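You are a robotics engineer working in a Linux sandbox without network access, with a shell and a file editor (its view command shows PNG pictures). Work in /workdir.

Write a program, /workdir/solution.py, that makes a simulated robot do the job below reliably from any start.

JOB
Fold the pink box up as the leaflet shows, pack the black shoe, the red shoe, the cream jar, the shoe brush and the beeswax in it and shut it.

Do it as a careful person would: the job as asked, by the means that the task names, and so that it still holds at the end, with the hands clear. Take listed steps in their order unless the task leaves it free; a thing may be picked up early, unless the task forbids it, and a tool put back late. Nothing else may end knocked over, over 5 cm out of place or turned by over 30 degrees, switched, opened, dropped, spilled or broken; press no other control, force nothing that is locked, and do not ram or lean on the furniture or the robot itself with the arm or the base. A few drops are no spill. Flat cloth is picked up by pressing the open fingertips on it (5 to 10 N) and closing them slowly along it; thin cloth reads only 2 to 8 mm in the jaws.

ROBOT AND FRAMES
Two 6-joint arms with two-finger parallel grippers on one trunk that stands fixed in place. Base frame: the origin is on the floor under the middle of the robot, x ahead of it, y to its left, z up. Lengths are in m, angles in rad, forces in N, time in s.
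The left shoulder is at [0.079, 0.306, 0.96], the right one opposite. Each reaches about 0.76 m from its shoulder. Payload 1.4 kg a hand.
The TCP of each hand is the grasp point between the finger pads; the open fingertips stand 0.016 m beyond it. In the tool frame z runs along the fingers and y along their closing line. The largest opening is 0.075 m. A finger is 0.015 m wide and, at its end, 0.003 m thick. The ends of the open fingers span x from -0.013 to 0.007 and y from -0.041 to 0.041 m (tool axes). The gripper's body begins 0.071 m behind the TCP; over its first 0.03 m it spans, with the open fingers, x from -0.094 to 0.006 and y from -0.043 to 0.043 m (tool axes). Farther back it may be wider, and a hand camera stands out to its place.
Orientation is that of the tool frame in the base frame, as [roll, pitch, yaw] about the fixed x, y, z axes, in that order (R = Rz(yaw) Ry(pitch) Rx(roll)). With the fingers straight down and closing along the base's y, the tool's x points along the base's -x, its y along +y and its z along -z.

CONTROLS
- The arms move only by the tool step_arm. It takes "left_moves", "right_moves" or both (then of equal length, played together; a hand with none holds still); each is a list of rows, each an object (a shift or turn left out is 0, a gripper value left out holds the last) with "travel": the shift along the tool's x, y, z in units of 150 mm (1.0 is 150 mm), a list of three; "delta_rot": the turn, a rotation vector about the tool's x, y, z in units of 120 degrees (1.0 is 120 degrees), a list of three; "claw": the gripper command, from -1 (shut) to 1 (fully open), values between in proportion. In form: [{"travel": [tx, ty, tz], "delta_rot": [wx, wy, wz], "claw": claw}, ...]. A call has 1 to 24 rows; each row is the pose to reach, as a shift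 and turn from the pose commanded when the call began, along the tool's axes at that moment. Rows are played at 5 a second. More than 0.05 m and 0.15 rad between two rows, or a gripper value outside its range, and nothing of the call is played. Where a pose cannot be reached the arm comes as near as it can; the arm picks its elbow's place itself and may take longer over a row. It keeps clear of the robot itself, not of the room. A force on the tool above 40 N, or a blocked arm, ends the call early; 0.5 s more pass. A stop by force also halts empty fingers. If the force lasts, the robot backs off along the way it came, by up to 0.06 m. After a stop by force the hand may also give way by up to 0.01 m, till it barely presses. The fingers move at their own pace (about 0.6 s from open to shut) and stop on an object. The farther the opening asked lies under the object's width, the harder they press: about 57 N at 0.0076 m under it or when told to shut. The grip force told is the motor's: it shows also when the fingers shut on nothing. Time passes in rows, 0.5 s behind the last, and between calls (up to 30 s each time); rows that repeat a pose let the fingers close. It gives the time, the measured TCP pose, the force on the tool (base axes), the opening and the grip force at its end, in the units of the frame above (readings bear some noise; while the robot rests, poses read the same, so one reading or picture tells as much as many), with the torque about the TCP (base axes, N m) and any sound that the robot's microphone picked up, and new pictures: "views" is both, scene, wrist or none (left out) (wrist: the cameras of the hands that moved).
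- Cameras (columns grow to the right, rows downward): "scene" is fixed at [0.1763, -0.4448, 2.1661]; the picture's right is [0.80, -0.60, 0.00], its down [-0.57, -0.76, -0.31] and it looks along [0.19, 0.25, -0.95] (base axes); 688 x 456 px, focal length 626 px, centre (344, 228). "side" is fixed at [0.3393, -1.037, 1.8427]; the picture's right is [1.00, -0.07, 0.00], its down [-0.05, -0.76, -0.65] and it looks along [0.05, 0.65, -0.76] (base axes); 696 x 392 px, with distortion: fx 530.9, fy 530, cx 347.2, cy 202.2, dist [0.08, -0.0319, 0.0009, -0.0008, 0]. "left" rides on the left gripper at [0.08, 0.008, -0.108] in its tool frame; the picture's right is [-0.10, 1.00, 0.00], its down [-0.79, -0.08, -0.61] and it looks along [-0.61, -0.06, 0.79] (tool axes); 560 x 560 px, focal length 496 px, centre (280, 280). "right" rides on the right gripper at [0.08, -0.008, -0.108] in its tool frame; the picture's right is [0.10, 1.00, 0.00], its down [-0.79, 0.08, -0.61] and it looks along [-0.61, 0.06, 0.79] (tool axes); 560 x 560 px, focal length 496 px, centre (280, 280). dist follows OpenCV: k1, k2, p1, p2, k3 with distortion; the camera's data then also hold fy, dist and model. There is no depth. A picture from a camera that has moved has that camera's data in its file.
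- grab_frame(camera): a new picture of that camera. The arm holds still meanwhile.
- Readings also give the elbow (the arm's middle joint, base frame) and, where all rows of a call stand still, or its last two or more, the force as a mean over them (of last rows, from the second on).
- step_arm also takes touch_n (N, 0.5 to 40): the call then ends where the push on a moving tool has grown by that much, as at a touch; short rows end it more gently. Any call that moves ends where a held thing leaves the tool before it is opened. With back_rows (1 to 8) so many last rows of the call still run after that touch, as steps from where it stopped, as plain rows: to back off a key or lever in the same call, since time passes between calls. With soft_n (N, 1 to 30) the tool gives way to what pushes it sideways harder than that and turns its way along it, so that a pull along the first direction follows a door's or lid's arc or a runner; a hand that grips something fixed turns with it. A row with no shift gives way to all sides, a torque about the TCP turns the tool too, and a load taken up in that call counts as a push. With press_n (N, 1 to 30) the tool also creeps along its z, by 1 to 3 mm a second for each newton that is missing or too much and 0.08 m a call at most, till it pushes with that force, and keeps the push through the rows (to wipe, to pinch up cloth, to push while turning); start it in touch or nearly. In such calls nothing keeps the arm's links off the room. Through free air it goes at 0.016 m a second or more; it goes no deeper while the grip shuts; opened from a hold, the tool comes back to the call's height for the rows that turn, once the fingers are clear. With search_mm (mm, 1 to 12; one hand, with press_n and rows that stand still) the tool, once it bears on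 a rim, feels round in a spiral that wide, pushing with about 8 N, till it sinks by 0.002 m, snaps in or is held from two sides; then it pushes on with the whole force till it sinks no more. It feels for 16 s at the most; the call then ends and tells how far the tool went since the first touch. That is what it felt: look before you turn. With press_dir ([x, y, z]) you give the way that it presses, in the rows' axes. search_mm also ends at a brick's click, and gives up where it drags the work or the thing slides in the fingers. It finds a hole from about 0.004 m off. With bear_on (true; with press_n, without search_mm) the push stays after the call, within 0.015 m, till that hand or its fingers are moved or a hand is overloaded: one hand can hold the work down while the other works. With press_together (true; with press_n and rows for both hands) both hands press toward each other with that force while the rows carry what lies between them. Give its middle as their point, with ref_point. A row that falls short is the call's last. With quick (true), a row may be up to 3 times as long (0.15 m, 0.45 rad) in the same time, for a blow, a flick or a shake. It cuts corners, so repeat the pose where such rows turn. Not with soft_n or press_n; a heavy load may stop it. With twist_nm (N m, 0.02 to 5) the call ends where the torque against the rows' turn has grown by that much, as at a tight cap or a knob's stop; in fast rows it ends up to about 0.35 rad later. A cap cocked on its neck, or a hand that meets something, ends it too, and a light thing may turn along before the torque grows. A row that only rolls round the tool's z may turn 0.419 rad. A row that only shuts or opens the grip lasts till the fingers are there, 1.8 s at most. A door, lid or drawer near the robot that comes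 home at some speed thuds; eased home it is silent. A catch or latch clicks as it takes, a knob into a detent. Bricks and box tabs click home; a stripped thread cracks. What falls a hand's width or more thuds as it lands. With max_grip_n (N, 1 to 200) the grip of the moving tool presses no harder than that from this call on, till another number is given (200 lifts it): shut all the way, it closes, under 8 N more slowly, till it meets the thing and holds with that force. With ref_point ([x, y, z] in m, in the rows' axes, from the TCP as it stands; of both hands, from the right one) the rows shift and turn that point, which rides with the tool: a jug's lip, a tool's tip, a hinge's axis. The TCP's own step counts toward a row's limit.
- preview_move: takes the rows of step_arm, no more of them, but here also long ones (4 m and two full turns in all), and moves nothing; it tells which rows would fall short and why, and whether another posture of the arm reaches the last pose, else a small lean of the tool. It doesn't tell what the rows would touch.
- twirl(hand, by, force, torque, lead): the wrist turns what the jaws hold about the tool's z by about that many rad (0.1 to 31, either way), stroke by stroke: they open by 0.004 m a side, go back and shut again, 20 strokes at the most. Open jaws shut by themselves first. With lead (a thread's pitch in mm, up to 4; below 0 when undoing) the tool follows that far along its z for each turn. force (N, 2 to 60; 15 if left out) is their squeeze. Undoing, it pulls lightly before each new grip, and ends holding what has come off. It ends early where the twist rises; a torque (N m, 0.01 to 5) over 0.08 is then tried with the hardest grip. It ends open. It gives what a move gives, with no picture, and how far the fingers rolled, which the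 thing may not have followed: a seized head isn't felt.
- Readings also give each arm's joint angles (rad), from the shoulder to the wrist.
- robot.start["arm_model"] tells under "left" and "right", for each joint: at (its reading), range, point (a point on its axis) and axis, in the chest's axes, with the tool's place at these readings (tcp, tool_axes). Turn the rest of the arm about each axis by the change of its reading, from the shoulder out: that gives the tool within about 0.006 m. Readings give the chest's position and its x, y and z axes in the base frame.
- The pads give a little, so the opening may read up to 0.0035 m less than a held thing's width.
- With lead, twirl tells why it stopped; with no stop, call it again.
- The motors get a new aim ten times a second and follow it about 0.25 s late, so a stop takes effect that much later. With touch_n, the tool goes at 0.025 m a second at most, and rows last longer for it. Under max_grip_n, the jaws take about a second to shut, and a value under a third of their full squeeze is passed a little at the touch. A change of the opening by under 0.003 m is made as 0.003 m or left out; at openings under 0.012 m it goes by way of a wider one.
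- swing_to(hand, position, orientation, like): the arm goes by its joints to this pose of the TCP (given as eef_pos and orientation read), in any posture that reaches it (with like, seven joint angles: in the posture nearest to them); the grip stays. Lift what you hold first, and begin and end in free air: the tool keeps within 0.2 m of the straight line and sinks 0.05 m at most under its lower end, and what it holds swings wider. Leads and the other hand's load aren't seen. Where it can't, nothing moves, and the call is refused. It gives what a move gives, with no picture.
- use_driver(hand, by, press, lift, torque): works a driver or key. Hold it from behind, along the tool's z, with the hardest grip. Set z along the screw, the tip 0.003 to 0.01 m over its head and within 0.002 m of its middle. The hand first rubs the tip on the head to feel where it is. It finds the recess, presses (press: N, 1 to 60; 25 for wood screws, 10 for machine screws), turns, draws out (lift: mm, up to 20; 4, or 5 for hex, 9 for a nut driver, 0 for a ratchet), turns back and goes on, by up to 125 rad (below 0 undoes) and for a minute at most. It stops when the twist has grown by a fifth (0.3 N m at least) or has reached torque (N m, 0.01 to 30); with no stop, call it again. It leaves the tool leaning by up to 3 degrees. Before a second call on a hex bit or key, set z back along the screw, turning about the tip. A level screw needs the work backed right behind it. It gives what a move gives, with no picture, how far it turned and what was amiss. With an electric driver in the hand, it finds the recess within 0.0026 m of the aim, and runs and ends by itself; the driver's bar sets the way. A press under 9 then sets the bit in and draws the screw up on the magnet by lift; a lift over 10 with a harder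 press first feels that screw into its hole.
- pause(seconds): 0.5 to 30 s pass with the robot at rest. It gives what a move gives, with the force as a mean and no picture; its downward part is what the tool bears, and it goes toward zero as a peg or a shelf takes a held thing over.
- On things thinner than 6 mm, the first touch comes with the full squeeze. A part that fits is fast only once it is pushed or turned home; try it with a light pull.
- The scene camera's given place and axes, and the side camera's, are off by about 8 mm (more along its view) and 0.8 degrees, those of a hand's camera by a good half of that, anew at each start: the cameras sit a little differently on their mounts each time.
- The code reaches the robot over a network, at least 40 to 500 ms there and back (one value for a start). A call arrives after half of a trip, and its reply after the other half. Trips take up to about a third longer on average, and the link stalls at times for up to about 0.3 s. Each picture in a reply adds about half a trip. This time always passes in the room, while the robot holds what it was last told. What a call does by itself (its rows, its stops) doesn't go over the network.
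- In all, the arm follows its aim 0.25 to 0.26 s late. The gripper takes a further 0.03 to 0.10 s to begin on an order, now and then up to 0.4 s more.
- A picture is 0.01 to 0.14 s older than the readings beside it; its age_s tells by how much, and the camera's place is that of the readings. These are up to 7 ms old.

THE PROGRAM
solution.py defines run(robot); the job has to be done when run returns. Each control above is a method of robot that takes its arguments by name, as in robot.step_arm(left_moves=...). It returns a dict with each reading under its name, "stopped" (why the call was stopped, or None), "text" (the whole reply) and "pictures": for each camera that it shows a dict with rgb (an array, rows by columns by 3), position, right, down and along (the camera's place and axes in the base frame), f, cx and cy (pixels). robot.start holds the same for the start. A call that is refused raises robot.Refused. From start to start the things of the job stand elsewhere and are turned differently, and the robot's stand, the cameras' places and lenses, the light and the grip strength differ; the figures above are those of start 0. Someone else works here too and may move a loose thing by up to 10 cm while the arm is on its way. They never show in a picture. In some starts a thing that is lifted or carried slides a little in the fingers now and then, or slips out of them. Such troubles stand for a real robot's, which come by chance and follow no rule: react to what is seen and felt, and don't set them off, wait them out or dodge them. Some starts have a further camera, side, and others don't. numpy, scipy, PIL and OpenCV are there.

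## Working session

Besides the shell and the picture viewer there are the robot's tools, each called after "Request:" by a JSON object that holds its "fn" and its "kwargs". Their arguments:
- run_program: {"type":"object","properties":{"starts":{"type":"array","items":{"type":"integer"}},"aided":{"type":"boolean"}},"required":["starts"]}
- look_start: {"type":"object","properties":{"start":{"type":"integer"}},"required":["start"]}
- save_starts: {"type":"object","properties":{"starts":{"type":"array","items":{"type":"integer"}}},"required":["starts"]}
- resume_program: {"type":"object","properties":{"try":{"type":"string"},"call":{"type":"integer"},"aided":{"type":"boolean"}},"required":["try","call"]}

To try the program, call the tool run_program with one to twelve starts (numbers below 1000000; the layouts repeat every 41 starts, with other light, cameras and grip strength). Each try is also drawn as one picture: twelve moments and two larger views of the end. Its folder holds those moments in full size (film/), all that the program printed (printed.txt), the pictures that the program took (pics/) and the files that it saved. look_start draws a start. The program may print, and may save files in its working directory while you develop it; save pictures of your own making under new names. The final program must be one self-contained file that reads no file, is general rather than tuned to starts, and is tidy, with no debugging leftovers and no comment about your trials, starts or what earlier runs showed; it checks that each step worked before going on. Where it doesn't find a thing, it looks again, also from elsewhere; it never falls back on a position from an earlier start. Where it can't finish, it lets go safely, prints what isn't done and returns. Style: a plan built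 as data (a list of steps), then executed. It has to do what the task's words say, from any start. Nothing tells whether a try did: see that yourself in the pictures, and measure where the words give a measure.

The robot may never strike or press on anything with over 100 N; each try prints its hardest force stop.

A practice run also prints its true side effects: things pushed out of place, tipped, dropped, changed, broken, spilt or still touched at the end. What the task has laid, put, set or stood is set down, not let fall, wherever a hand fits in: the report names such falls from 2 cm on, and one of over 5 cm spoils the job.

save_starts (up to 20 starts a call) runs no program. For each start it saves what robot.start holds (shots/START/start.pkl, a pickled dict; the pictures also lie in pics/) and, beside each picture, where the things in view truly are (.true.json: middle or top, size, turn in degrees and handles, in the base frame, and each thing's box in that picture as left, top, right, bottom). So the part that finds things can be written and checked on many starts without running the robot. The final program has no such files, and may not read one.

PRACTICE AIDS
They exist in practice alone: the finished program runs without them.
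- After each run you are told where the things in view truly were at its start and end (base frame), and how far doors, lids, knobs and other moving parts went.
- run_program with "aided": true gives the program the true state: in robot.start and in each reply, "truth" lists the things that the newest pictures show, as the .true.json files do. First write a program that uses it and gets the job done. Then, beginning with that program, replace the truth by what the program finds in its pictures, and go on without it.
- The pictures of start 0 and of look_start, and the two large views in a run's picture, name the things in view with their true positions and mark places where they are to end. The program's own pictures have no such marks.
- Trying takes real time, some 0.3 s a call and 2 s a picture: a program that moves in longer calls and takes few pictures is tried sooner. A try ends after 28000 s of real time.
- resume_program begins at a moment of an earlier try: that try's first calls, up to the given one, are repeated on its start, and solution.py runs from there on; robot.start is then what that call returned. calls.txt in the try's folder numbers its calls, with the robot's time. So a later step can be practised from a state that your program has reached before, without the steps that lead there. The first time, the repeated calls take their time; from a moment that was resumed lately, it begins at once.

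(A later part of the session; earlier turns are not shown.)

```bash
cd /workdir && cat src/f_plan.py && cat src/a_geom.py
```

```text
# ---------------------------------------------------------------- arranging the two arms

FINGER_END = 6.3            # half the width of a fingertip
ENOUGH = 22.0               # more room than this is worth nothing
FRONT = family("front wall") + ["left front ear", "right front ear"]


class Way:
    """A way to use one hand on the box. It is laid out in the box's frame, and then given to an arm."""

    cost = 0.0

    def given(self, arm, box):
        way = copy.copy(self)
        way.arm, way.frame = arm, box @ self.frame
        return way

    def follow(self, before, after):
        """Go along with the box when it turns out to be a little elsewhere."""
        self.frame = after @ inverse(before) @ self.frame

    def prelude(self):
        """Poses to go through before a hold is taken."""
        return []

    def miss(self):
        """How far the fingertip is from where it was sent, in the base frame."""
        return self.arm.goal.point(self.arm.tool()) - self.arm.goal.point()


class Finger(Way):
    """One finger, steered in the cross-section of a crease: x outward and z up from the hinge line."""

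    def __init__(self, frame, sense, pitch, along=0.0):
        self.frame, self.sense, self.along, self.pitch = frame, sense, along, pitch
        self.cost = abs(pitch) / 8

    def at(self, x, z, lean, gap, force=(0, 0), inner=False):
        """The outer finger's tip, or the inner one's, at a point; lean tips the hand outward."""
        spot = np.array([-FINGER_END * np.sign(self.pitch), self.sense * (gap if inner else -gap) / 2, TIP])
        turn = ry(lean) @ rz(90 * self.sense) @ DOWN @ ry(self.pitch)
        return Pose(self.frame @ shift(x, self.along, z) @ turn @ shift(*-spot), gap,
                    self.frame[:3, :3] @ (force[0], 0, force[1]), spot)

    def place(self):
        return self.arm.goal.point(inverse(self.frame) @ self.arm.tool())[::2]

    def push(self):
        return (self.arm.push() @ self.frame[:3, :3])[::2]


class Hold(Way):
    """Both open fingertips pressing the blank to the table."""

    def __init__(self, spot, roll, lean, force, gap=OPEN):
        self.frame, self.turn = shift(*spot, CARD), rz(roll) @ DOWN @ ry(lean)
        self.spot = np.array([-FINGER_END * np.sign(lean), 0, TIP])
        self.force, self.gap, self.cost = force, gap, abs(lean) / 15

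    def at(self, height, share=0.0):
        return Pose(self.frame @ shift(z=height) @ self.turn @ shift(*-self.spot), self.gap,
                    self.frame[:3, :3] @ self.force * share, self.spot)

    def outline(self):
        return [self.at(65), self.at(32), self.at(0), self.at(0, 1)]


def holds(spots, rolls, force):
    return [Hold(spot, roll + flip, lean, force)
            for spot in spots for roll in rolls for flip in (0, 180) for lean in (-30, -15, 0, 15, 30)]


class Pinch(Way):
    """The jaws hold an upright wall from above."""

    THICKNESS = CARD

    def __init__(self, wall, roll, lean):
        self.frame, self.wall, self.lean, self.cost = np.eye(4), wall, lean, abs(lean) / 10
        self.turn = rz(roll) @ DOWN @ ry(lean) @ shift(z=-TIP)

    def at(self, height, share=0.0):
        return Pose(self.frame @ self.wall @ self.turn @ shift(z=-height), (self.THICKNESS + 18) * (1 - share))

    def outline(self):
        return [self.at(55), self.at(28), self.at(0), self.at(0, 1)]


class FrontPinch(Pinch):
    """A pinch on the doubled front wall. It squeezes the inner wall up a little, so that is first pressed down."""

    THICKNESS, TOP = 9.6, 45.0

    def prelude(self):
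        rise = self.TOP - self.wall[2, 3] + FINGER_END * abs(sin(self.lean))
        on_top = shift(*1.5 * self.frame[:3, 1]) @ self.at(rise / cos(self.lean)).tool
        opened, shut = (Pose(shift(z=8) @ on_top, gap) for gap in (self.at(0).gap, 0.0))
        pressing = Pose(on_top, 0.0, (0, 0, -19))
        if self.arm.cell.inside_table(pressing.point()) < 15 or own_room(self.arm, pressing) < 1:
            return []
        return [opened, shut, shut, Pose(on_top), *[pressing] * 3, Pose(on_top), shut, opened, opened]


def pinches(kind, walls):
    return [kind(wall, roll, lean) for wall in walls for roll in (0, 180) for lean in (-30, -15, 0, 15, 30)]


def front_pinches(*places, height=31):
    return pinches(FrontPinch, [shift(x, -67.4, height) for x in places])


def nearby(points, poses, distance):
    places = poses.tool[..., :3, 3].reshape(-1, 3)
    return points[((points > places.min(0) - distance) & (points < places.max(0) + distance)).all(1)]


def off_beam(filled):
    return (distance_to(ROUND_BEAM, filled[..., ::2, :, :]) - np.maximum(RADII, 8)).min((-1, -2))


def sweep(arm, poses, obstacles, tall=NOTHING, spare=-3):
    """Pose by pose, the room that an arm has, and the balls that it fills: truly, as read and as commanded."""
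    world, hand = arm.cell.world, arm.hand
    expected, command, room = arm.plan(poses)
    frames = links(hand, np.stack([expected + world.offsets(hand), expected, command], -2))
    filled = balls(frames, poses.gap[..., None])
    filled[..., 0, :, :] = apply(world.stand(hand), filled[..., 0, :, :])
    tips = apply(poses.tool, np.multiply.outer(poses.gap, [(0, 0.5, 0), (0, -0.5, 0)]) + (0, 0, TIP))
    rooms = [room, 2 * (89 - length(frames[6][..., 2, :3, 3] - frames[6][..., 1, :3, 3])), off_beam(filled),
             np.where((tips[..., 2] < TABLE + 3.5) | (poses.force[..., 2:] < -6), arm.cell.inside_table(tips), ENOUGH).min(-1),
             hand_clearance(poses.tool, poses.gap, nearby(obstacles, poses, 220)) + spare]
    tall = np.r_[tall, obstacles[obstacles[:, 2] > TABLE + 70]]
    if len(tall):
        distances = cKDTree(tall).query(filled[..., 0, BEHIND_HAND, :], distance_upper_bound=110)[0]
        rooms.append((distances - RADII[BEHIND_HAND]).min(-1))
    return np.minimum(np.min(rooms, 0), ENOUGH), filled


def own_room(arm, pose):
    """The room that the robot's own build leaves an arm at a pose."""
    return sweep(arm, stack([pose]), NOTHING)[0][0]


def between(these, those):
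    """The least room between the balls of two arms: truly, and as the robot reckons when it moves either."""
    these, those = these[..., (0, 2, 1, 2), :, :] - (350, 0, 900), those[..., (0, 1, 2, 2), :, :] - (350, 0, 900)
    these, those = these.astype(np.float32), those.astype(np.float32)
    squares = (these ** 2).sum(-1)[..., None] + (those ** 2).sum(-1)[..., None, :] - 2 * these @ those.swapaxes(-1, -2)
    return (np.sqrt(abs(squares)) - np.maximum(RADII[:, None] + RADII, 10)).min((-1, -2, -3))


class Ways:
    """Those of some ways for which the box itself leaves room. It is given as points, at once or for each pose."""

    def __init__(self, ways, points):
        poses = stack([stack(way.outline()) for way in ways])
        stages = points if isinstance(points, list) else [points] * poses.gap.shape[1]
        room = np.min([hand_clearance(poses.tool[:, i], poses.gap[:, i], stage) + 3 for i, stage in enumerate(stages)], 0)
        room, self.body = np.minimum(room, hand_bottom(poses.tool, poses.gap).min(1)), np.r_[stages[0], stages[-2]]
        self.ways, self.poses = np.array(ways)[room > 0], poses[room > 0]
        self.room, self.tall = np.minimum(room[room > 0] * 2, ENOUGH), self.body[self.body[:, 2] > 70][::3]

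    def open_to(self, arm, box, obstacles, spare=-3, folding=False):
        """The ways that an arm can go when the box is at a place, as (way, room, balls) and the best first."""
        poses = self.poses.moved(box)
        index = np.flatnonzero(slack(solve(arm.hand, poses.tool)).min(1) > -3)
        most = 2.5 * distance_to(BEAM, apply(box, self.body[::2])).min(initial=ENOUGH) - 5 if folding and len(index) else ENOUGH
        if most <= 0 or not len(index):
            return []
        room, filled = sweep(arm, poses[index], obstacles, apply(box, self.tall), spare)
        found = zip(self.ways[index], np.minimum(room.min(1), self.room[index]).clip(max=most), filled)
        return sorted([option for option in found if option[1] > 0], key=lambda option: option[0].cost - option[1])


def pair_up(arm, box, work, help, least):
    """An arm's best working way, with the best way for the other one to help if that is wanted: (score, ways)."""
    cell, best, helpers = arm.cell, (least, []), None
    other = cell.arms[OTHER[arm.hand]]
    for way, room, filled in work.open_to(arm, box, cell.fixtures, folding=True):
        if room - way.cost <= best[0]:
            break
        if help is None:
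            return room - way.cost, [way.given(arm, box)]
        helpers = help.open_to(other, box, cell.fixtures, folding=True) if helpers is None else helpers
        hopes = np.array([min(room, its_room) - way.cost - helper.cost for helper, its_room, _ in helpers])
        for first in range(0, len(helpers), 12):
            group = [i for i in np.argsort(-hopes, kind="stable")[first:first + 12] if hopes[i] > best[0]]
            if not group:
                break
            theirs = np.array([helpers[i][2] for i in group])
            spare = np.minimum(between(filled, theirs[:, -1:]).min(1), between(filled[:1], theirs[:, :-1]).min(1))
            scores = np.minimum(hopes[group], spare - way.cost - [helpers[i][0].cost for i in group])
            if scores.max() > best[0]:
                best = scores.max(), [way.given(arm, box), helpers[group[scores.argmax()]][0].given(other, box)]
    return best


def arrange(cell, phases, box, least):
    """The best score above the least, and the ways, for one hand to work through phases given as (work, help)."""
    best = least, []
    for arm in cell.arms.values():
        score, ways = ENOUGH, []
        for work, help in phases:
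            its_score, its_ways = pair_up(arm, box, work, help, best[0])
            score, ways = min(score, its_score), ways + its_ways
            if not its_ways:
                break
        else:
            best = score, ways
    return best
"""Fold the pink box from its flat blank, pack five things into it and shut it.

Lengths are in mm and poses are 4x4 matrices. Angles are in degrees, but for joint angles (rad).
The geometry works on whole arrays of poses at once.
"""
import contextlib
import copy
import functools
import itertools
import re

import cv2
import numpy as np
from scipy.ndimage import map_coordinates, maximum_filter1d
from scipy.spatial import cKDTree
from scipy.spatial.transform import Rotation

HANDS = ("left", "right")
OTHER = {"left": "right", "right": "left"}
SIDE = {"left": 1, "right": -1}
TABLE = 740.0
ENDS = ("left", "right")
NOTHING = np.zeros((0, 3))
THINGS = {"black shoe": (112, 45, 30), "red shoe": (112, 45, 30), "cream jar": (44, 44, 30),
          "shoe brush": (85, 26, 26), "beeswax": (50, 30, 22)}
ROUNDNESS = {"black shoe": 2.5, "red shoe": 2.5, "cream jar": 2}       # the norm in which an outline is a circle


class Stuck(Exception):
    """A step cannot be finished."""


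def expect(condition, trouble):
    if not condition:
        raise Stuck(trouble)


# ---------------------------------------------------------------- poses

def sin(degrees):
    return np.sin(np.radians(degrees))


def cos(degrees):
    return np.cos(np.radians(degrees))


def bearing(x, y):
    return np.degrees(np.arctan2(y, x))


def wrap(degrees, period=360.0):
    return (degrees + period / 2) % period - period / 2


def length(vectors):
    return np.linalg.norm(vectors, axis=-1)


def unit(vectors):
    return vectors / (length(vectors)[..., None] + 1e-12)


def shift(x=0.0, y=0.0, z=0.0):
    pose = np.zeros(np.broadcast(x, y, z).shape + (1, 1)) + np.eye(4)
    pose[..., 0, 3], pose[..., 1, 3], pose[..., 2, 3] = x, y, z
    return pose


def _about(i, j, degrees):
    pose = np.zeros(np.shape(degrees) + (1, 1)) + np.eye(4)
    pose[..., i, i] = pose[..., j, j] = cos(degrees)
    pose[..., j, i] = sin(degrees)
    pose[..., i, j] = -pose[..., j, i]
    return pose


def rx(degrees):
    return _about(1, 2, degrees)


def ry(degrees):
    return _about(2, 0, degrees)


def rz(degrees):
    return _about(0, 1, degrees)


def pose_of(axes, position=(0, 0, 0)):
    pose = shift(*position)
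    pose[:3, :3] = axes
    return pose


def nudge(six):
    """The pose of a shift (mm) and a rotation vector (degrees)."""
    return pose_of(cv2.Rodrigues(np.radians(six[3:6]))[0], six[:3])


def inverse(pose):
    result = pose.copy()
    result[..., :3, :3] = pose[..., :3, :3].swapaxes(-1, -2)
    result[..., :3, 3:] = -result[..., :3, :3] @ pose[..., :3, 3:]
    return result


def apply(pose, points):
    offset = pose[..., :3, 3]
    return np.asarray(points, float) @ pose[..., :3, :3].swapaxes(-1, -2) + (offset if np.ndim(points) == 1 else offset[..., None, :])


def turn_of(pose):
    return Rotation.from_matrix(pose[:3, :3]).as_rotvec(degrees=True)


def blend(a, b, share):
    step = inverse(a) @ b
    return a @ nudge(np.r_[step[:3, 3], turn_of(step)] * share)


def box_at(x, y, yaw):
    return shift(x, y, TABLE) @ rz(yaw)


def place_of(pose):
    return np.array([*pose[:2, 3], bearing(*pose[:2, 0])])


def apart(this, that, period=360):
    """How far two things on the table are from each other, in mm and in degrees."""
    step = place_of(this) - place_of(that)
    return np.array([length(step[:2]), abs(wrap(step[2], period))])


def room_to(obstacles, points, enough=70):
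    """How far each set of points keeps from the obstacles."""
    return np.minimum(cKDTree(obstacles).query(points, distance_upper_bound=enough)[0].min(-1), enough)


def grid(*axes):
    return np.array(list(itertools.product(*axes)), float)


# ---------------------------------------------------------------- kinematics

DOWN = ry(180)                      # fingers straight down, closing along y
TIP = 16.0                          # the fingertips' place along the tool's z
OPEN = 75.0
UPPER_ARM, FOREARM, FOREARM_DROP, WRIST = 264.0, 245.0, 60.0, 74.0
LOWER_ARM, ELBOW_ZERO = np.hypot(FOREARM, FOREARM_DROP), 90 - bearing(FOREARM, FOREARM_DROP)
FOOT = {hand: shift(60, 300 * SIDE[hand], 960) for hand in HANDS}
LINK_STEPS = (shift(), shift(20), shift(z=UPPER_ARM), shift(FOREARM, 0, FOREARM_DROP), shift(WRIST), shift())
FLANGE = ry(90) @ shift(44.0, 0, 166.4)
AXES = (2, 1, 1, 1, 2, 0)
LOW = np.array([-2.58, -1.536, -1.536, -1.536, -1.536, -2.059])
HIGH = np.array([2.58, 2.059, 1.483, 1.536, 1.536, 2.059])
STIFFNESS = np.array([80e3, 80e3, 80e3, 10e3, 10e3, 10e3])      # N mm / rad
FLEX = np.array([0.5, 0.5, 1.0, 15.0, 15.0, 15.0]) * 1e-6       # rad / N mm, unseen by the motors
LOAD_FLEX = 0.4 * FLEX
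FRICTION = np.array([0.004, 0.0045, 0.004, 0.005, 0.005, 0.005])  # rad by which a joint trails
LINK_WEIGHTS = ((1, (0, 0, 132), 12.8), (2, (122, 0, 30), 9.8), (3, (0, 0, 0), 4.4),
                (4, (0, 0, 0), 3.9), (6, (-30, 0, -100), 7.4))


def links(hand, q):
    """The frames of the six joints and of the tool."""
    frames, frame = [], FOOT[hand]
    for step, axis, angle in zip(LINK_STEPS, AXES, np.moveaxis(np.degrees(q), -1, 0)):
        frame = frame @ step @ (rx, ry, rz)[axis](angle)
        frames.append(frame)
    return frames + [frame @ FLANGE]


def forward(hand, q):
    return links(hand, q)[6]


def solve(hand, pose):
    """The joint angles for a tool pose."""
    wrist = inverse(FOOT[hand]) @ pose @ inverse(FLANGE)
    x, y, z = np.moveaxis(wrist[..., :3, 3], -1, 0)
    swivel = bearing(x, y)
    axes = rz(-swivel) @ wrist
    pitch, yaw = bearing(axes[..., 0, 0], -axes[..., 2, 0]), np.degrees(np.arcsin(np.clip(axes[..., 1, 0], -1, 1)))
    rest = rz(-yaw) @ ry(-pitch) @ axes
    out, up = np.hypot(x, y) - 20 - WRIST * cos(pitch), z + WRIST * sin(pitch)
    bend = np.degrees(np.arccos(np.clip((out ** 2 + up ** 2 - UPPER_ARM ** 2 - LOWER_ARM ** 2) / (2 * UPPER_ARM * LOWER_ARM), -1, 1)))
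    shoulder, elbow = bearing(up, out) - bearing(UPPER_ARM + LOWER_ARM * cos(bend), LOWER_ARM * sin(bend)), bend - ELBOW_ZERO
    return np.radians(np.stack([swivel, shoulder, elbow, wrap(pitch - shoulder - elbow), yaw,
                                bearing(rest[..., 1, 1], rest[..., 2, 1])], -1))


def slack(q):
    """How far joint angles lie inside the arm's limits, in mm or in hundredths of a radian; below 0 is out of reach."""
    bend = np.maximum(np.degrees(q[..., 2]) + ELBOW_ZERO, 0)
    span = np.hypot(UPPER_ARM + LOWER_ARM * cos(bend), LOWER_ARM * sin(bend))
    return np.minimum(100 * np.minimum(q - LOW, HIGH - q).min(-1), UPPER_ARM + LOWER_ARM - 4 - span)


def reach_to(pose):
    """How far out a pose lies from the nearer arm's foot."""
    return np.min([length((pose - foot)[..., :2, 3]) for foot in FOOT.values()], 0)


def torques(frames, point, force):
    """The joint torques with which the arm exerts a force at a point."""
    origins = np.stack([frame[..., :3, 3] for frame in frames[:6]], -2)
    axes = np.stack([frame[..., :3, axis] for frame, axis in zip(frames, AXES)], -2)
    return (np.cross(point[..., None, :] - origins, np.asarray(force)[..., None, :]) * axes).sum(-1)


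def sag(frames):
    """How far the links bend beyond the motors under their own weight."""
    return FLEX * sum(torques(frames, apply(frames[link], centre), (0, 0, -weight)) * (np.arange(6) <= link)
                      for link, centre, weight in LINK_WEIGHTS)


# The arm as balls (centre and radius), link by link. The jaws' balls are counted from the pad.
JAW_BALLS = np.array([(7, 1, 9, 0), (-15, 19, -19, 0), (-65, 32, -50, 0), (16, 9, -53, 2)])
LINK_BALLS = {6: np.array([(-93, 50, -69, 1), (-93, -50, -69, 1), (-59, 50, -92, 0), (-59, -50, -92, 0), (-12, 48, -81, 0),
                           (-12, -48, -81, 0), (-103, 0, -84, 2), (-28, 0, -133, 26), (-40, 0, -165, 28), (-54, 0, -153, 30),
                           (10, 0, -118, 0), (47, 0, -128, 2), (87, 0, -125, 9)]),
              4: np.array([(-4, 0, -16, 33)]),
              3: np.array([(10, 0, 0, 52), (78, 0, 60, 37), (57, 0, 59, 36), (-5, 29, 7, 26), (-5, -29, 7, 26), (72, 0, 38, 34)]),
              2: np.array([(212, 0, 52, 43), (175, 0, 53, 36), (143, 0, 75, 41), (100, 0, 59, 33), (25, 0, 68, 80), (-4, 0, 2, 62)])}
RADII = np.concatenate([JAW_BALLS, JAW_BALLS, *LINK_BALLS.values()])[:, 3].astype(np.float32)
BEHIND_HAND = slice(2 * len(JAW_BALLS) + len(LINK_BALLS[6]), None)
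BEAM = np.array([(-100, -430, 806), (162, 430, 870)])           # it carries the arms
COLUMN = 78.0                                                   # the radius of what the beam stands on
ROUND_BEAM = BEAM + [(0, 0, -24), (4, 0, 0)]                    # what the arms keep out of


def balls(frames, gap):
    jaw = JAW_BALLS[:, :3] + np.multiply.outer(gap, [(0, 0.5, 0)])
    return np.concatenate([apply(frames[6], jaw), apply(frames[6], jaw * (1, -1, 1))]
                          + [apply(frames[link], group[:, :3]) for link, group in LINK_BALLS.items()], -2).astype(np.float32)


def distance_to(block, points):
    return length(np.maximum(np.maximum(block[0] - points, points - block[1]), 0))


# The hand more finely: a finger's far edge and thickness along the tool's z, and the blocks behind the fingers.
FINGER_Z, FINGER_EDGE, FINGER_BACK = (-40, -31, -12, TIP), (-94, -45, -27, -6.3), (24, 15.4, 7.5, 2.7)
BLOCKS = np.array([((-94, -45, -90), (7, 45, -62)), ((-76, -32, -200), (-12, 32, -85)), ((0, -20, -138), (98, 20, -104))])


def hand_clearance(tool, gap, points):
    """How far the hand is from the nearest of the points."""
    if not len(points):
        return np.full(np.shape(gap), np.inf)
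    x, y, z = np.moveaxis(apply(inverse(tool), points).astype(np.float32), -1, 0)
    aside = abs(y) - np.asarray(gap)[..., None] / 2
    parts = [(0.75 * (np.interp(z, FINGER_Z, FINGER_EDGE) - x), x - 6.6, -aside, aside - np.interp(z, FINGER_Z, FINGER_BACK), z - TIP, -70 - z)]
    parts += [(low[0] - x, x - high[0], abs(y) - high[1], low[2] - z, z - high[2]) for low, high in BLOCKS.astype(np.float32)]
    return np.min([functools.reduce(np.maximum, sides).min(-1) for sides in parts], 0)


def hand_bottom(tool, gap):
    """The height of the hand's lowest point, its fingers aside."""
    up = tool[..., 2, :3]
    knuckles = np.minimum(-94 * up[..., 0], 6.6 * up[..., 0]) - abs(up[..., 1]) * (gap / 2 + 24) - 40 * up[..., 2]
    blocks = (BLOCKS * up[..., None, None, :]).min(-2).sum(-1).min(-1)
    return tool[..., 2, 3] + np.minimum(knuckles, blocks)
```

```bash
cd /workdir && cat src/g_fold.py
```

```text
# ---------------------------------------------------------------- folding

def check_box(cell, hands, *ways):
    """Make sure from close by, else from above, that the box has not been moved, and let the ways follow it."""
    world, before = cell.world, cell.world.box()
    world.doubt_box(2, 0.7)
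    seen = any(world.see_box(cell.look(hand)) > 0.6 for hand in hands) or world.see_box(cell.look("scene")) > 0.5
    print("  check", hands, seen, apart(world.box(), before))  #D
    expect(seen and (apart(world.box(), before) < (12, 4)).all(), "the box is not where it was")
    for way in ways:
        way.follow(before, world.box())


def take_hold(hold):
    hold.arm.move(hold.at(45), hold.at(28))
    hold.arm.settle(1.5)
    hold.arm.move(*hold.prelude(), hold.at(8), hold.at(3), hold.at(0), *[hold.at(0, 1)] * 3, step=10)
    show("hold", hold)
    expect(length(hold.miss()) < 12 and hold.arm.gap() > 1, "the hand did not get hold of the box")


def let_go(hold):
    hold.arm.move(*[hold.at(0)] * 3, hold.at(15), hold.at(60), step=15)


def take_places(cell, way, hold=None):
    """Bring the working hand over its place, and let the other one hold the box."""
    park(cell, OTHER[way.arm.hand])
    start = way.outline()[0]
    travel(way.arm, Pose(start.tool, OPEN) if own_room(way.arm, Pose(start.tool, OPEN)) > 0 else start)
    if hold:
        travel(hold.arm, hold.at(60))
        check_box(cell, [hold.arm.hand, way.arm.hand], way, hold)
        take_hold(hold)
    check_box(cell, [way.arm.hand] + ([hold.arm.hand] if hold else []), way)


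@contextlib.contextmanager
def in_place(cell, way, hold=None):
    take_places(cell, way, hold)
    yield way.arm
    if hold:
        let_go(hold)
    park(cell, OTHER[way.arm.hand])


def swept(angles, name, *stages, without=()):
    """The box's points at all stages of a crease's turn."""
    fixed = set(PANELS) - set(family(name))
    return np.concatenate([surface(angles, without)] + [surface({**angles, name: stage}, fixed) for stage in stages])


class SideStroke(Finger):
    """The outer finger's pad lifts a side wall by its edge."""

    WIDTH, YIELD, FIRM, LEAN, GAP = 41.1, 5.7, 11.0, 4.0, 74.0

    def __init__(self, frame, sense, pitch):
        super().__init__(frame, sense, pitch)
        self.cost = np.interp(pitch, (-10, 0, 10, 20), (8, 6.5, 1.5, 0.5))       # the fingertip's corner holds the edge best

    def beside(self, height, force=(0, 0), off=5.0):
        return self.at(self.WIDTH + off, height - CARD / 2, self.LEAN, self.GAP, force)

    def along_arc(self, angle, rest, overlap, most):
        """The pose with the wall at an angle, its edge so far up the pad, and the force that this takes."""
        need = self.YIELD * np.clip((angle - rest) / (18 + 0.4 * rest), 0, 1)
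        inward = min(most, max(need, 2.0) / max(sin(angle), 0.01))
        lift = (need - inward * sin(angle)) / max(cos(angle), 0.3)
        x, z = self.WIDTH * cos(angle) + CARD / 2 * sin(angle), self.WIDTH * sin(angle) - CARD / 2 * cos(angle)
        return self.at(x, z - overlap, self.LEAN, self.GAP, (-inward, lift))

    def outline(self):
        return [self.beside(60), self.along_arc(0, 0, 0, self.FIRM), self.along_arc(24, 0, 0, self.FIRM),
                self.along_arc(45, 5, 3, 8), self.along_arc(70, 5, 3, 8)]


def lift_side_ways(angles, name):
    frame, outward = crease_frame(angles, name), np.sign(CREASE[name][0, 3])
    strokes = [SideStroke(frame, sense, pitch) for sense in (1, -1) for pitch in (-30, -20, -10, 0, 10, 20)]
    holding = holds([(-outward * x, 0) for x in (20, 45, 70)], (-35, -15, 0, 15, 35), (2 * outward, 0, -23))
    return [(Ways(strokes, surface(angles, family(name))), Ways(holding, swept(angles, name, 70)))]


def touch_table(finger, above, down):
    """Set the fingertip on the table, and take the height read there for the table's."""
    finger.arm.move(above)
    finger.arm.settle()
    finger.arm.move(Pose(down.tool, down.gap, at=down.at), down, step=5)
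    if -1.5 < finger.miss()[2] < 5:
        finger.frame = shift(z=finger.miss()[2]) @ finger.frame


def meet_edge(stroke, force):
    """Push the finger against the flap's edge, and take the place where it stops for the edge's. Tells if it does stop."""
    touch_table(stroke, stroke.beside(10), stroke.beside(0, (0, -2)))
    stroke.arm.move(stroke.beside(0, (-3, -3), 0), stroke.beside(0, (-force, -2), 0), step=6)
    if length(stroke.miss()[:2]) > 16:
        return False
    stroke.frame = shift(*np.clip(stroke.miss()[:2], -10, 10)) @ stroke.frame
    stroke.arm.move(stroke.beside(0, (-force, -2), 0), step=6)
    show("anch", stroke)
    return True


def lift_side(cell, name, stroke, hold):
    """A first, short stroke leaves the edge a little off the table, so that the second gets under it."""
    with in_place(cell, stroke, hold) as arm:
        frame = stroke.frame
        cell.world.set_angle(name, 0, 15)
        for angle in range(10, 39, 4) if meet_edge(stroke, stroke.FIRM) else ():
            arm.move(stroke.along_arc(angle, 0, 0, stroke.FIRM), step=3)
            show(angle, stroke)
            if stroke.push()[0] > -6:
                arm.move(stroke.at(10, 30, stroke.LEAN, stroke.GAP))
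            if stroke.place()[1] > stroke.WIDTH * sin(23) - CARD / 2:
                break
        stroke.frame = frame
        arm.move(stroke.beside(12), step=12)
        if not meet_edge(stroke, 8):
            arm.move(stroke.beside(0))
        arm.move(*[stroke.along_arc(angle, 5, 3, 8) for angle in range(10, 71, 5)], step=3)
        show("up", stroke)
        lifted = stroke.push()[0] < -2.5
        stroke.frame = frame
        arm.move(stroke.at(stroke.place()[0], 35, stroke.LEAN, stroke.GAP), stroke.beside(35), stroke.beside(60), step=10)
        expect(lifted, f"the {name} slipped off the finger")
        cell.world.set_angle(name, 43, 5)


class Clamp(Finger):
    """The jaws take a raised flap from its free edge and turn it round its crease; the table holds the rest flat."""

    RADIUS, PEAK = 18.0, 152.0

    def around(self, angle, inner=0.0, outer=0.0, back=0.0, press=0.0):
        """The tool in line with the flap at an angle, the pads so far to its inner and outer side."""
        radius = self.RADIUS + back
        return self.at(radius * cos(angle) + outer * sin(angle), radius * sin(angle) - outer * cos(angle),
                       90 - angle, inner + outer, (0, -press))

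    def astride(self, back=0.0):
        return self.around(80, 8, 39, back)

    def outline(self):
        return [self.astride(60), self.astride(-6), self.around(110), self.around(self.PEAK, press=3)]


def bend_side_ways(angles, name):
    frame = crease_frame(angles, name)
    clamps = [Clamp(frame, sense, pitch) for sense in (1, -1) for pitch in (-40, -30, -20, -10, 0, 10, 20)]
    return [(Ways(clamps, surface(angles, family(name))), None)]


def bend_side(cell, name, clamp):
    """Bend a side far over, so that it springs back to upright. Jaws that have only its rim take it again, deeper."""
    back = np.clip(20 * sin(cell.world.angle(name)) - clamp.RADIUS, -9, 0)
    with in_place(cell, clamp) as arm:
        arm.move(clamp.astride(60), clamp.astride(30))
        arm.settle(1.5)
        arm.move(clamp.astride(back))
        show("astride", clamp)
        cell.world.set_angle(name, 0, 30)
        arm.move(*[clamp.around(80, 8, outer, back) for outer in (30, 22, 14)])
        for _ in range(3):
            arm.move(*[clamp.around(80, half, half, back) for half in (8, 4, 0, 0, 0)])
            show("clamped", clamp)
            expect(arm.squeeze() or arm.gap() > 1, f"the {name} is not between the jaws")
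            arm.move(*[clamp.around(angle, press=3) for angle in np.linspace(85, clamp.PEAK, 11)], turn=7)
            expect(arm.squeeze() or arm.gap() > 1, f"the {name} slipped from the jaws")
            if arm.gap() < 4 and clamp.place()[1] < 17.5:
                cell.call("pause", seconds=7)
                cell.creased.add(name)
            show("over", clamp)
            arm.move(*[clamp.around(angle) for angle in range(135, 84, -10)], *[clamp.around(85, 12, 12)] * 3)
            if name in cell.creased:
                break
            back = -2
        for crease in family(name):
            cell.world.set_angle(crease, 85 if crease == name else -13, 4)
        arm.move(clamp.around(85, 12, 12, 60))
        show("rel", clamp)


def mix(before, after, share):
    return {name: angle + (after[name] - angle) * share for name, angle in before.items()}


class Grip(Way):
    """The jaws take a flap and lead it from where it stands over a peak, and back to where it will rest.

    With no pitch the tool points at the crease, else partly along it. To spare the wrist it may start rolled ahead
    of the flap, which the jaws then bring round as they shut.
    """

    def __init__(self, name, stages, sense, pitch, ahead, spot, play):
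        self.name, self.spot, self.pitch, self.sense, self.play = name, spot, pitch, sense, play
        self.start, self.peak, self.rest = stages
        self.taken = {**self.start, name: self.start[name] + ahead}
        self.turn = rz(pitch) @ pose_of(np.c_[(0, sense, 0), (0, 0, -sense), (-1, 0, 0)])
        self.frame, self.cost = np.eye(4), ahead / 15

    def at(self, angles, play=0.0, back=0.0):
        lead, pivot = max(self.taken[self.name] - angles[self.name], 0), 8 * cos(self.pitch)
        flap = self.frame @ crease_frame(angles, self.name) @ ry(-angles[self.name]) @ shift(*self.spot)
        return Pose(flap @ shift(pivot) @ ry(-lead) @ shift(-pivot) @ self.turn @ shift(z=-TIP - back), 2 * play + 0.5 * lead)

    def through(self, before, after, count):
        return [self.at(mix(before, after, share)) for share in np.linspace(0, 1, count)]

    def outline(self):
        return [self.at(self.start, self.play, 50), self.at(self.start, self.play), *self.through(self.taken, self.peak, 7),
                self.at(self.rest, 10, 50)]


def grip_ways(angles, name, peak, places, play, touched, holding, held=()):
    """Ways to grip a flap at places given as (pitch, spot), and to hold the box meanwhile."""
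    peak = {**angles, **peak}
    rest = {**mix(peak, angles, 0.6), name: 0.635 * (peak[name] - 11)}
    grips = [Grip(name, (angles, peak, rest), sense, pitch, ahead, spot, play)
             for sense in (1, -1) for pitch, spot in places for ahead in (0, 25, 50)]
    stages = [mix(angles, peak, share) for share in (0, 0, *np.linspace(0, 1, 7))] + [rest]
    return [(Ways(grips, [surface(stage, touched) for stage in stages]),
             Ways(holding, np.concatenate([surface(stage, held) for stage in stages[2:9:2]])))]


def ear_ways(angles, name):
    outward, up = np.sign(CREASE[name][0, 3]), np.sign(crease_frame(angles, name)[2, 1])
    places = [(up * pitch, (33 - 6 * cos(pitch), up)) for pitch in (60, 75, 90, 105, 120)]
    spots = [(-outward * x, y) for x, y in ((65, 0), (80, 175), (0, 200), (70, -125))]
    side = PANELS[name][0]
    return grip_ways({**angles, side: 88}, name, {name: 153}, places, 17, (name, side), holds(spots, (-45, 0, 45, 90), (0, 0, -8)))


def wing_ways(angles, name):
    up = np.sign(CREASE[name][0, 3])
    places = [(up * pitch, (16 + 8 * sin(pitch), up * 18 * sin(pitch))) for pitch in (20, 40, 55, 70, 85)]
    return grip_ways(angles, name, {name: 150, "back wall": min(angles["back wall"], 30)}, places, 13, [name], front_pinches(-75, -40, 0, 40, 75), FRONT)


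def flap_ways(angles, name):
    places = [(pitch, (15 + 6 * abs(sin(pitch)), 85 * np.sign(pitch) * (abs(pitch) > 35))) for pitch in range(-75, 76, 15)]
    return grip_ways(angles, name, {name: 118, "back wall": min(angles["back wall"], 20)}, places, 13, [name], front_pinches(-75, -40, 0, 40, 75), FRONT)


def turn_flap(cell, name, grip, hold):
    with in_place(cell, grip, hold) as arm:
        arm.move(*[grip.at(grip.start, grip.play, 50)] * 2, grip.at(grip.start, grip.play, 30))
        arm.settle(1.5)
        arm.move(*[grip.at(grip.start, play) for play in (grip.play, 9, 4)], *grip.through(grip.start, grip.taken, 5),
                 *[grip.at(grip.taken)] * 3, step=10)
        show("clamped", grip)
        expect(arm.squeeze(), f"the {name} is not between the jaws")
        cell.world.set_angle(name, 40, 20)
        arm.move(*grip.through(grip.taken, grip.peak, 12), turn=7)
        expect(arm.squeeze(), f"the {name} slipped from the jaws")
        cell.call("pause", seconds=5)
        cell.creased.add(name)
        show("over", grip)
        arm.move(*grip.through(grip.peak, grip.rest, 6), *[grip.at(grip.rest, 10)] * 2, grip.at(grip.rest, 10, 50), turn=7)
        show("rel", grip)
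        for crease in lineage(name):
            cell.world.set_angle(crease, grip.rest[crease], 0.05 if crease == "lid" else 5)


class Roll(Finger):
    """The inner fingertip lifts the front wall by the inner wall's edge, pushes it over and presses it down inside."""

    WIDTH, TORQUE, BACK, GAP, LEAN = 87.6, 270.0, 2.7, 55.0, -2.0
    TOP = 41.1

    def tip(self, x, z, force=(0, 0), gap=GAP, lean=LEAN):
        return self.at(x, z, lean, gap, force, inner=True)

    def beside(self, height, force=(0, 0), off=5.0):
        return self.tip(self.WIDTH + self.BACK + off, height - CARD / 2, force)

    def rising(self, angle, overlap, rest=None, peak=45):
        """The three panels rise as one, their edge so far up the finger's back; rest is where they spring back to."""
        need = np.interp(angle, (0, 22, 40, 85), (0, 300, 310, 220)) / self.WIDTH
        inward = min(8.0, max(need, 2.0) / max(sin(angle), 0.01))
        if rest:
            need *= np.clip((angle - rest) / (peak - rest), 0, 1)
            inward = need / sin(angle)
        lift = (need - inward * sin(angle)) / max(cos(angle), 0.3)
        x, z = self.WIDTH * cos(angle) + CARD / 2 * sin(angle), self.WIDTH * sin(angle) - CARD / 2 * cos(angle)
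        return self.tip(x + self.BACK + 0.17 * overlap, z - overlap, (-inward, lift))

    def tipping(self, angle, overlap, more=0.0):
        """The front wall stands against the sides, and the inner wall tips over by an angle."""
        radius = self.WIDTH - self.TOP - overlap
        along, across = np.array([-sin(angle), cos(angle)]), np.array([-cos(angle), -sin(angle)])
        x, z = (self.BACK, self.TOP) + radius * along - CARD / 2 * across
        force = np.interp(angle, (0, 28, 90), (0, 255, 210)) / radius + more
        ease = np.interp(angle, (45, 80), (0, 1))
        return self.tip(x + 2 * ease, z, (1.3 * ease - force * cos(angle), -force * sin(angle)))

    def tipped(self):
        """The angle to which the finger has tipped the inner wall."""
        x, z = self.place() - (self.BACK, self.TOP)
        return bearing(z, -x)

    def astride(self, gap, z, press=0.0):
        """The jaws lie round the doubled wall."""
        return self.tip(-4.5 - max(gap - 9, 0) / 2, z, (0, -press), gap, 0)

    def outline(self):
        return [self.beside(60), self.rising(0, 0), self.rising(45, 3), self.tipping(28, 8), self.tipping(60, 8),
                self.tip(-30, 31, (1, -10), 42, 0), self.tip(-8, 5, (0, -22), 0, 0)]


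def roll_ways(angles, name):
    frame = crease_frame(angles, name)
    rolls = [Roll(frame, sense, pitch) for sense in (1, -1) for pitch in (-30, -20, -10, 0, 10, 20)]
    holding = holds([(x, 45) for x in (-35, 0, 35)], (70, 90, 110), (0, -3, -22))
    return [(Ways(rolls, surface(angles, FRONT)), Ways(holding, swept(angles, name, 90)))]


def loosen_front(roll):
    """Each stroke leaves the edge higher, so that the next gets farther under it."""
    arm, frame = roll.arm, roll.frame
    meet_edge(roll, 7)
    arm.move(*[roll.rising(angle, 0) for angle in (6, 12, 18, 20, 18, 12, 6)], roll.beside(4, (-2, 0), 0), roll.beside(4), step=4)
    show("rel", roll)
    roll.frame = frame
    meet_edge(roll, 5)
    arm.move(*[roll.rising(angle, 3) for angle in range(5, 46, 5)], step=5)
    show(45, roll)
    expect(roll.push()[0] < -1.5, "the front wall slipped off the finger")
    arm.move(*[roll.rising(angle, 3, 20) for angle in range(40, 9, -10)], step=10)


def raise_front(roll, rest, bent):
    """Stand the front wall up from the angle at which it rests, and tip the inner wall over from how far it is bent."""
    arm, overlap = roll.arm, 9 + 0.16 * bent
    arm.move(roll.beside(6), step=10)
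    arm.move(*[roll.rising(angle, overlap, rest, rest + 22) for angle in (*range(12, 61, 4), *range(65, 96, 5))], step=8)
    show(95, roll)
    for last in range(30, 91, 15):
        arm.move(*[roll.tipping(angle, 9) for angle in (last - 10, last - 5, last)], step=5)
        show(("tip", last, "%.0f" % roll.tipped()), roll)
        for more in (1.5, 3, 4.5):      # where the ears hold the wall back, the push must stay square to it
            if roll.tipped() < last - 10:
                arm.move(*[roll.tipping(roll.tipped() + lead, 9, more) for lead in (4, 8, 12)], step=5)
                show(("more", more, "%.0f" % roll.tipped()), roll)
        arm.cell.world.set_angle("wall top", max(0.635 * (roll.tipped() - 22), bent), 7)
        expect(last <= bent + 20 or length(roll.push()) > 3, "the inner wall slipped off the finger")
        expect(roll.tipped() > last - 18, "the inner wall is caught on an ear")


def latch_front(cell, roll, wanted):
    """Press the inner wall down, pinch it home, and push it down under a light grip till its tabs have clicked."""
    arm = roll.arm
    for x, z, force in ((-30, 36, 8), (-30, 31, 10), (-28, 25, 10), (-26, 19, 9), (-23, 13, 7), (-23, 13, 10), (-23, 13, 13)):
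        arm.move(roll.tip(x, z, (1, -force), 42, 0), step=4)
        show(("down", z), roll)
        if roll.place()[1] < 17:
            break
    expect(roll.place()[1] < 26, "the inner wall does not go down into the box")
    for gap in (26, 20, 14):
        arm.move(*[roll.tip(1.5 - gap, 10, (0, 0), gap, 0)] * 2, step=4)
    for grip in (15, 13, 21, 14, 23, 13, 25, 12):
        with contextlib.suppress(Stuck):
            if arm.gap() > 10:
                arm.move(*[roll.astride(0, 10)] * 6, *[roll.astride(0, 5, 22)] * 4, step=4, max_grip_n=200)
                show("pinched", roll)
            if cell.clicks < wanted:
                arm.move(*[roll.astride(0, 10)] * 2, *[roll.astride(20, 13)] * 4, step=4)
                arm.move(*[roll.astride(0, 13)] * 8, step=4, max_grip_n=grip)
                arm.move(*[roll.astride(0, 5, max(22, grip + 3))] * 4, step=4)
                show(("pushed", grip, arm.reading("grasp_force")), roll)
        if cell.clicks >= wanted:
            break
    arm.move(roll.astride(0, 6), step=4, max_grip_n=200)


def tamp_front(cell, roll, wanted):
    """Let go of the doubled wall and press it home from above. Tells whether it has stayed doubled."""
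    arm, middle, doubled = roll.arm, roll.place()[0], cell.clicks >= wanted
    arm.move(*[roll.astride(28, 8)] * 4, roll.astride(28, 54), step=8)
    for x in middle - np.array([1.5, 4, -1]):
        above, on_top, pressing = (roll.tip(x, z, (0, -force), 0, 0) for z, force in ((54, 0), (44, 0), (44, 23)))
        arm.move(*[above] * 3)
        arm.settle()
        arm.move(on_top, *[pressing] * 3, step=7)
        show(("tamped", "%.1f" % x), roll)
        stands = roll.place()[1] > 37
        arm.move(on_top, above, step=10)
        doubled |= stands
        if stands and cell.clicks >= wanted:
            break
    arm.move(roll.astride(28, 70))
    show("rel", roll)
    return doubled


def roll_front(cell, name, roll, hold):
    world = cell.world
    rest, bent = world.angle(name), max(world.angle("wall top"), 0)
    with in_place(cell, roll, hold):
        world.set_angle(name, 20, 30)
        if rest < 14:
            loosen_front(roll)
        for end in ENDS:
            world.set_angle(f"{end} side", 88, 5)
        raise_front(roll, max(rest, 18), bent)
        both_clicks = cell.clicks + 2
        latch_front(cell, roll, both_clicks)
        latched = tamp_front(cell, roll, both_clicks)
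        for crease, home, sprung in ((name, 90, 40), ("wall top", 80, 50), ("inner wall", 100, 65)):
            world.set_angle(crease, *((home, 0.05) if latched else (sprung, 20)))
        expect(latched, "the inner wall's tabs did not go into their slots")


class LidStroke(Finger):
    """The back of the shut fingers goes under the edge of the lid's flap and raises lid and back wall."""

    WIDTH, TILT, MOST = 201.5, 8.0, 96.0

    def beside(self, height):
        return self.at(self.WIDTH + 12, height, 30, 0.0)

    def under(self, angle, rest=0.0):
        """The edge lies on the fingers' back at an angle; rest is where the lid springs back to."""
        need, overlap = np.interp(angle, (rest, rest + 26, 100), (0, 260, 220)) / self.WIDTH, 20.0
        lean, slant = np.interp(angle, (20, 80), (30, 10)), max(angle, 35)
        x = self.WIDTH * cos(angle) + 6 - overlap * sin(lean)
        return self.at(x, self.WIDTH * sin(angle) - overlap * cos(lean), lean, 0.0, (-need * cos(90 - slant), need * sin(90 - slant)))

    def outline(self):
        return [self.beside(70), self.beside(3)] + [self.under(angle) for angle in (10, 35, 60, 80, self.MOST)]


def raise_lid_ways(angles, name):
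    frame = crease_frame(angles, name)
    strokes = [LidStroke(frame, sense, pitch, along) for sense in (1, -1) for pitch in (-30, -15, 0, 15) for along in (-60, 0, 60)]
    return [(Ways(strokes, surface(angles, family(name))),
             Ways(front_pinches(-60, 0, 60, height=15), swept({**angles, "lid": 22}, name, 20, 45, 70, 86, without=FRONT)))]


def raise_lid(cell, name, stroke, hold):
    """The holding hand tips the box, so that the lid's edge comes off the table."""
    with in_place(cell, stroke, hold) as arm:
        toe = hold.frame @ shift(y=-72.2)
        hold.arm.move(hold.at(0, 1).moved(toe @ rx(stroke.TILT) @ inverse(toe)), turn=2)
        show("tilt", hold)
        arm.move(*[stroke.beside(70)] * 2, stroke.beside(25))
        arm.settle(1.5)
        arm.move(stroke.beside(3), stroke.under(7), step=8)
        show("under", stroke)
        cell.world.set_angle(name, 0, 30)
        arm.move(*[stroke.under(angle) for angle in range(10, 35, 4)], step=10)
        show(34, stroke)
        expect(stroke.push()[0] < -0.7, "the fingers did not get under the lid")
        hold.arm.move(hold.at(0, 1), turn=2)
        arm.move(*[stroke.under(angle) for angle in np.arange(36, stroke.MOST + 1, 4)], step=16)
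        show("top", stroke)
        cell.call("pause", seconds=3)
        arm.move(*[stroke.under(angle, 54) for angle in range(92, 41, -5)], step=20)
        arm.move(Pose(shift(z=50) @ arm.goal.tool))
        show("back", stroke)
        cell.world.set_angle(name, 42, 15)
        cell.world.set_angle("lid", 0.5, 0.05)
```

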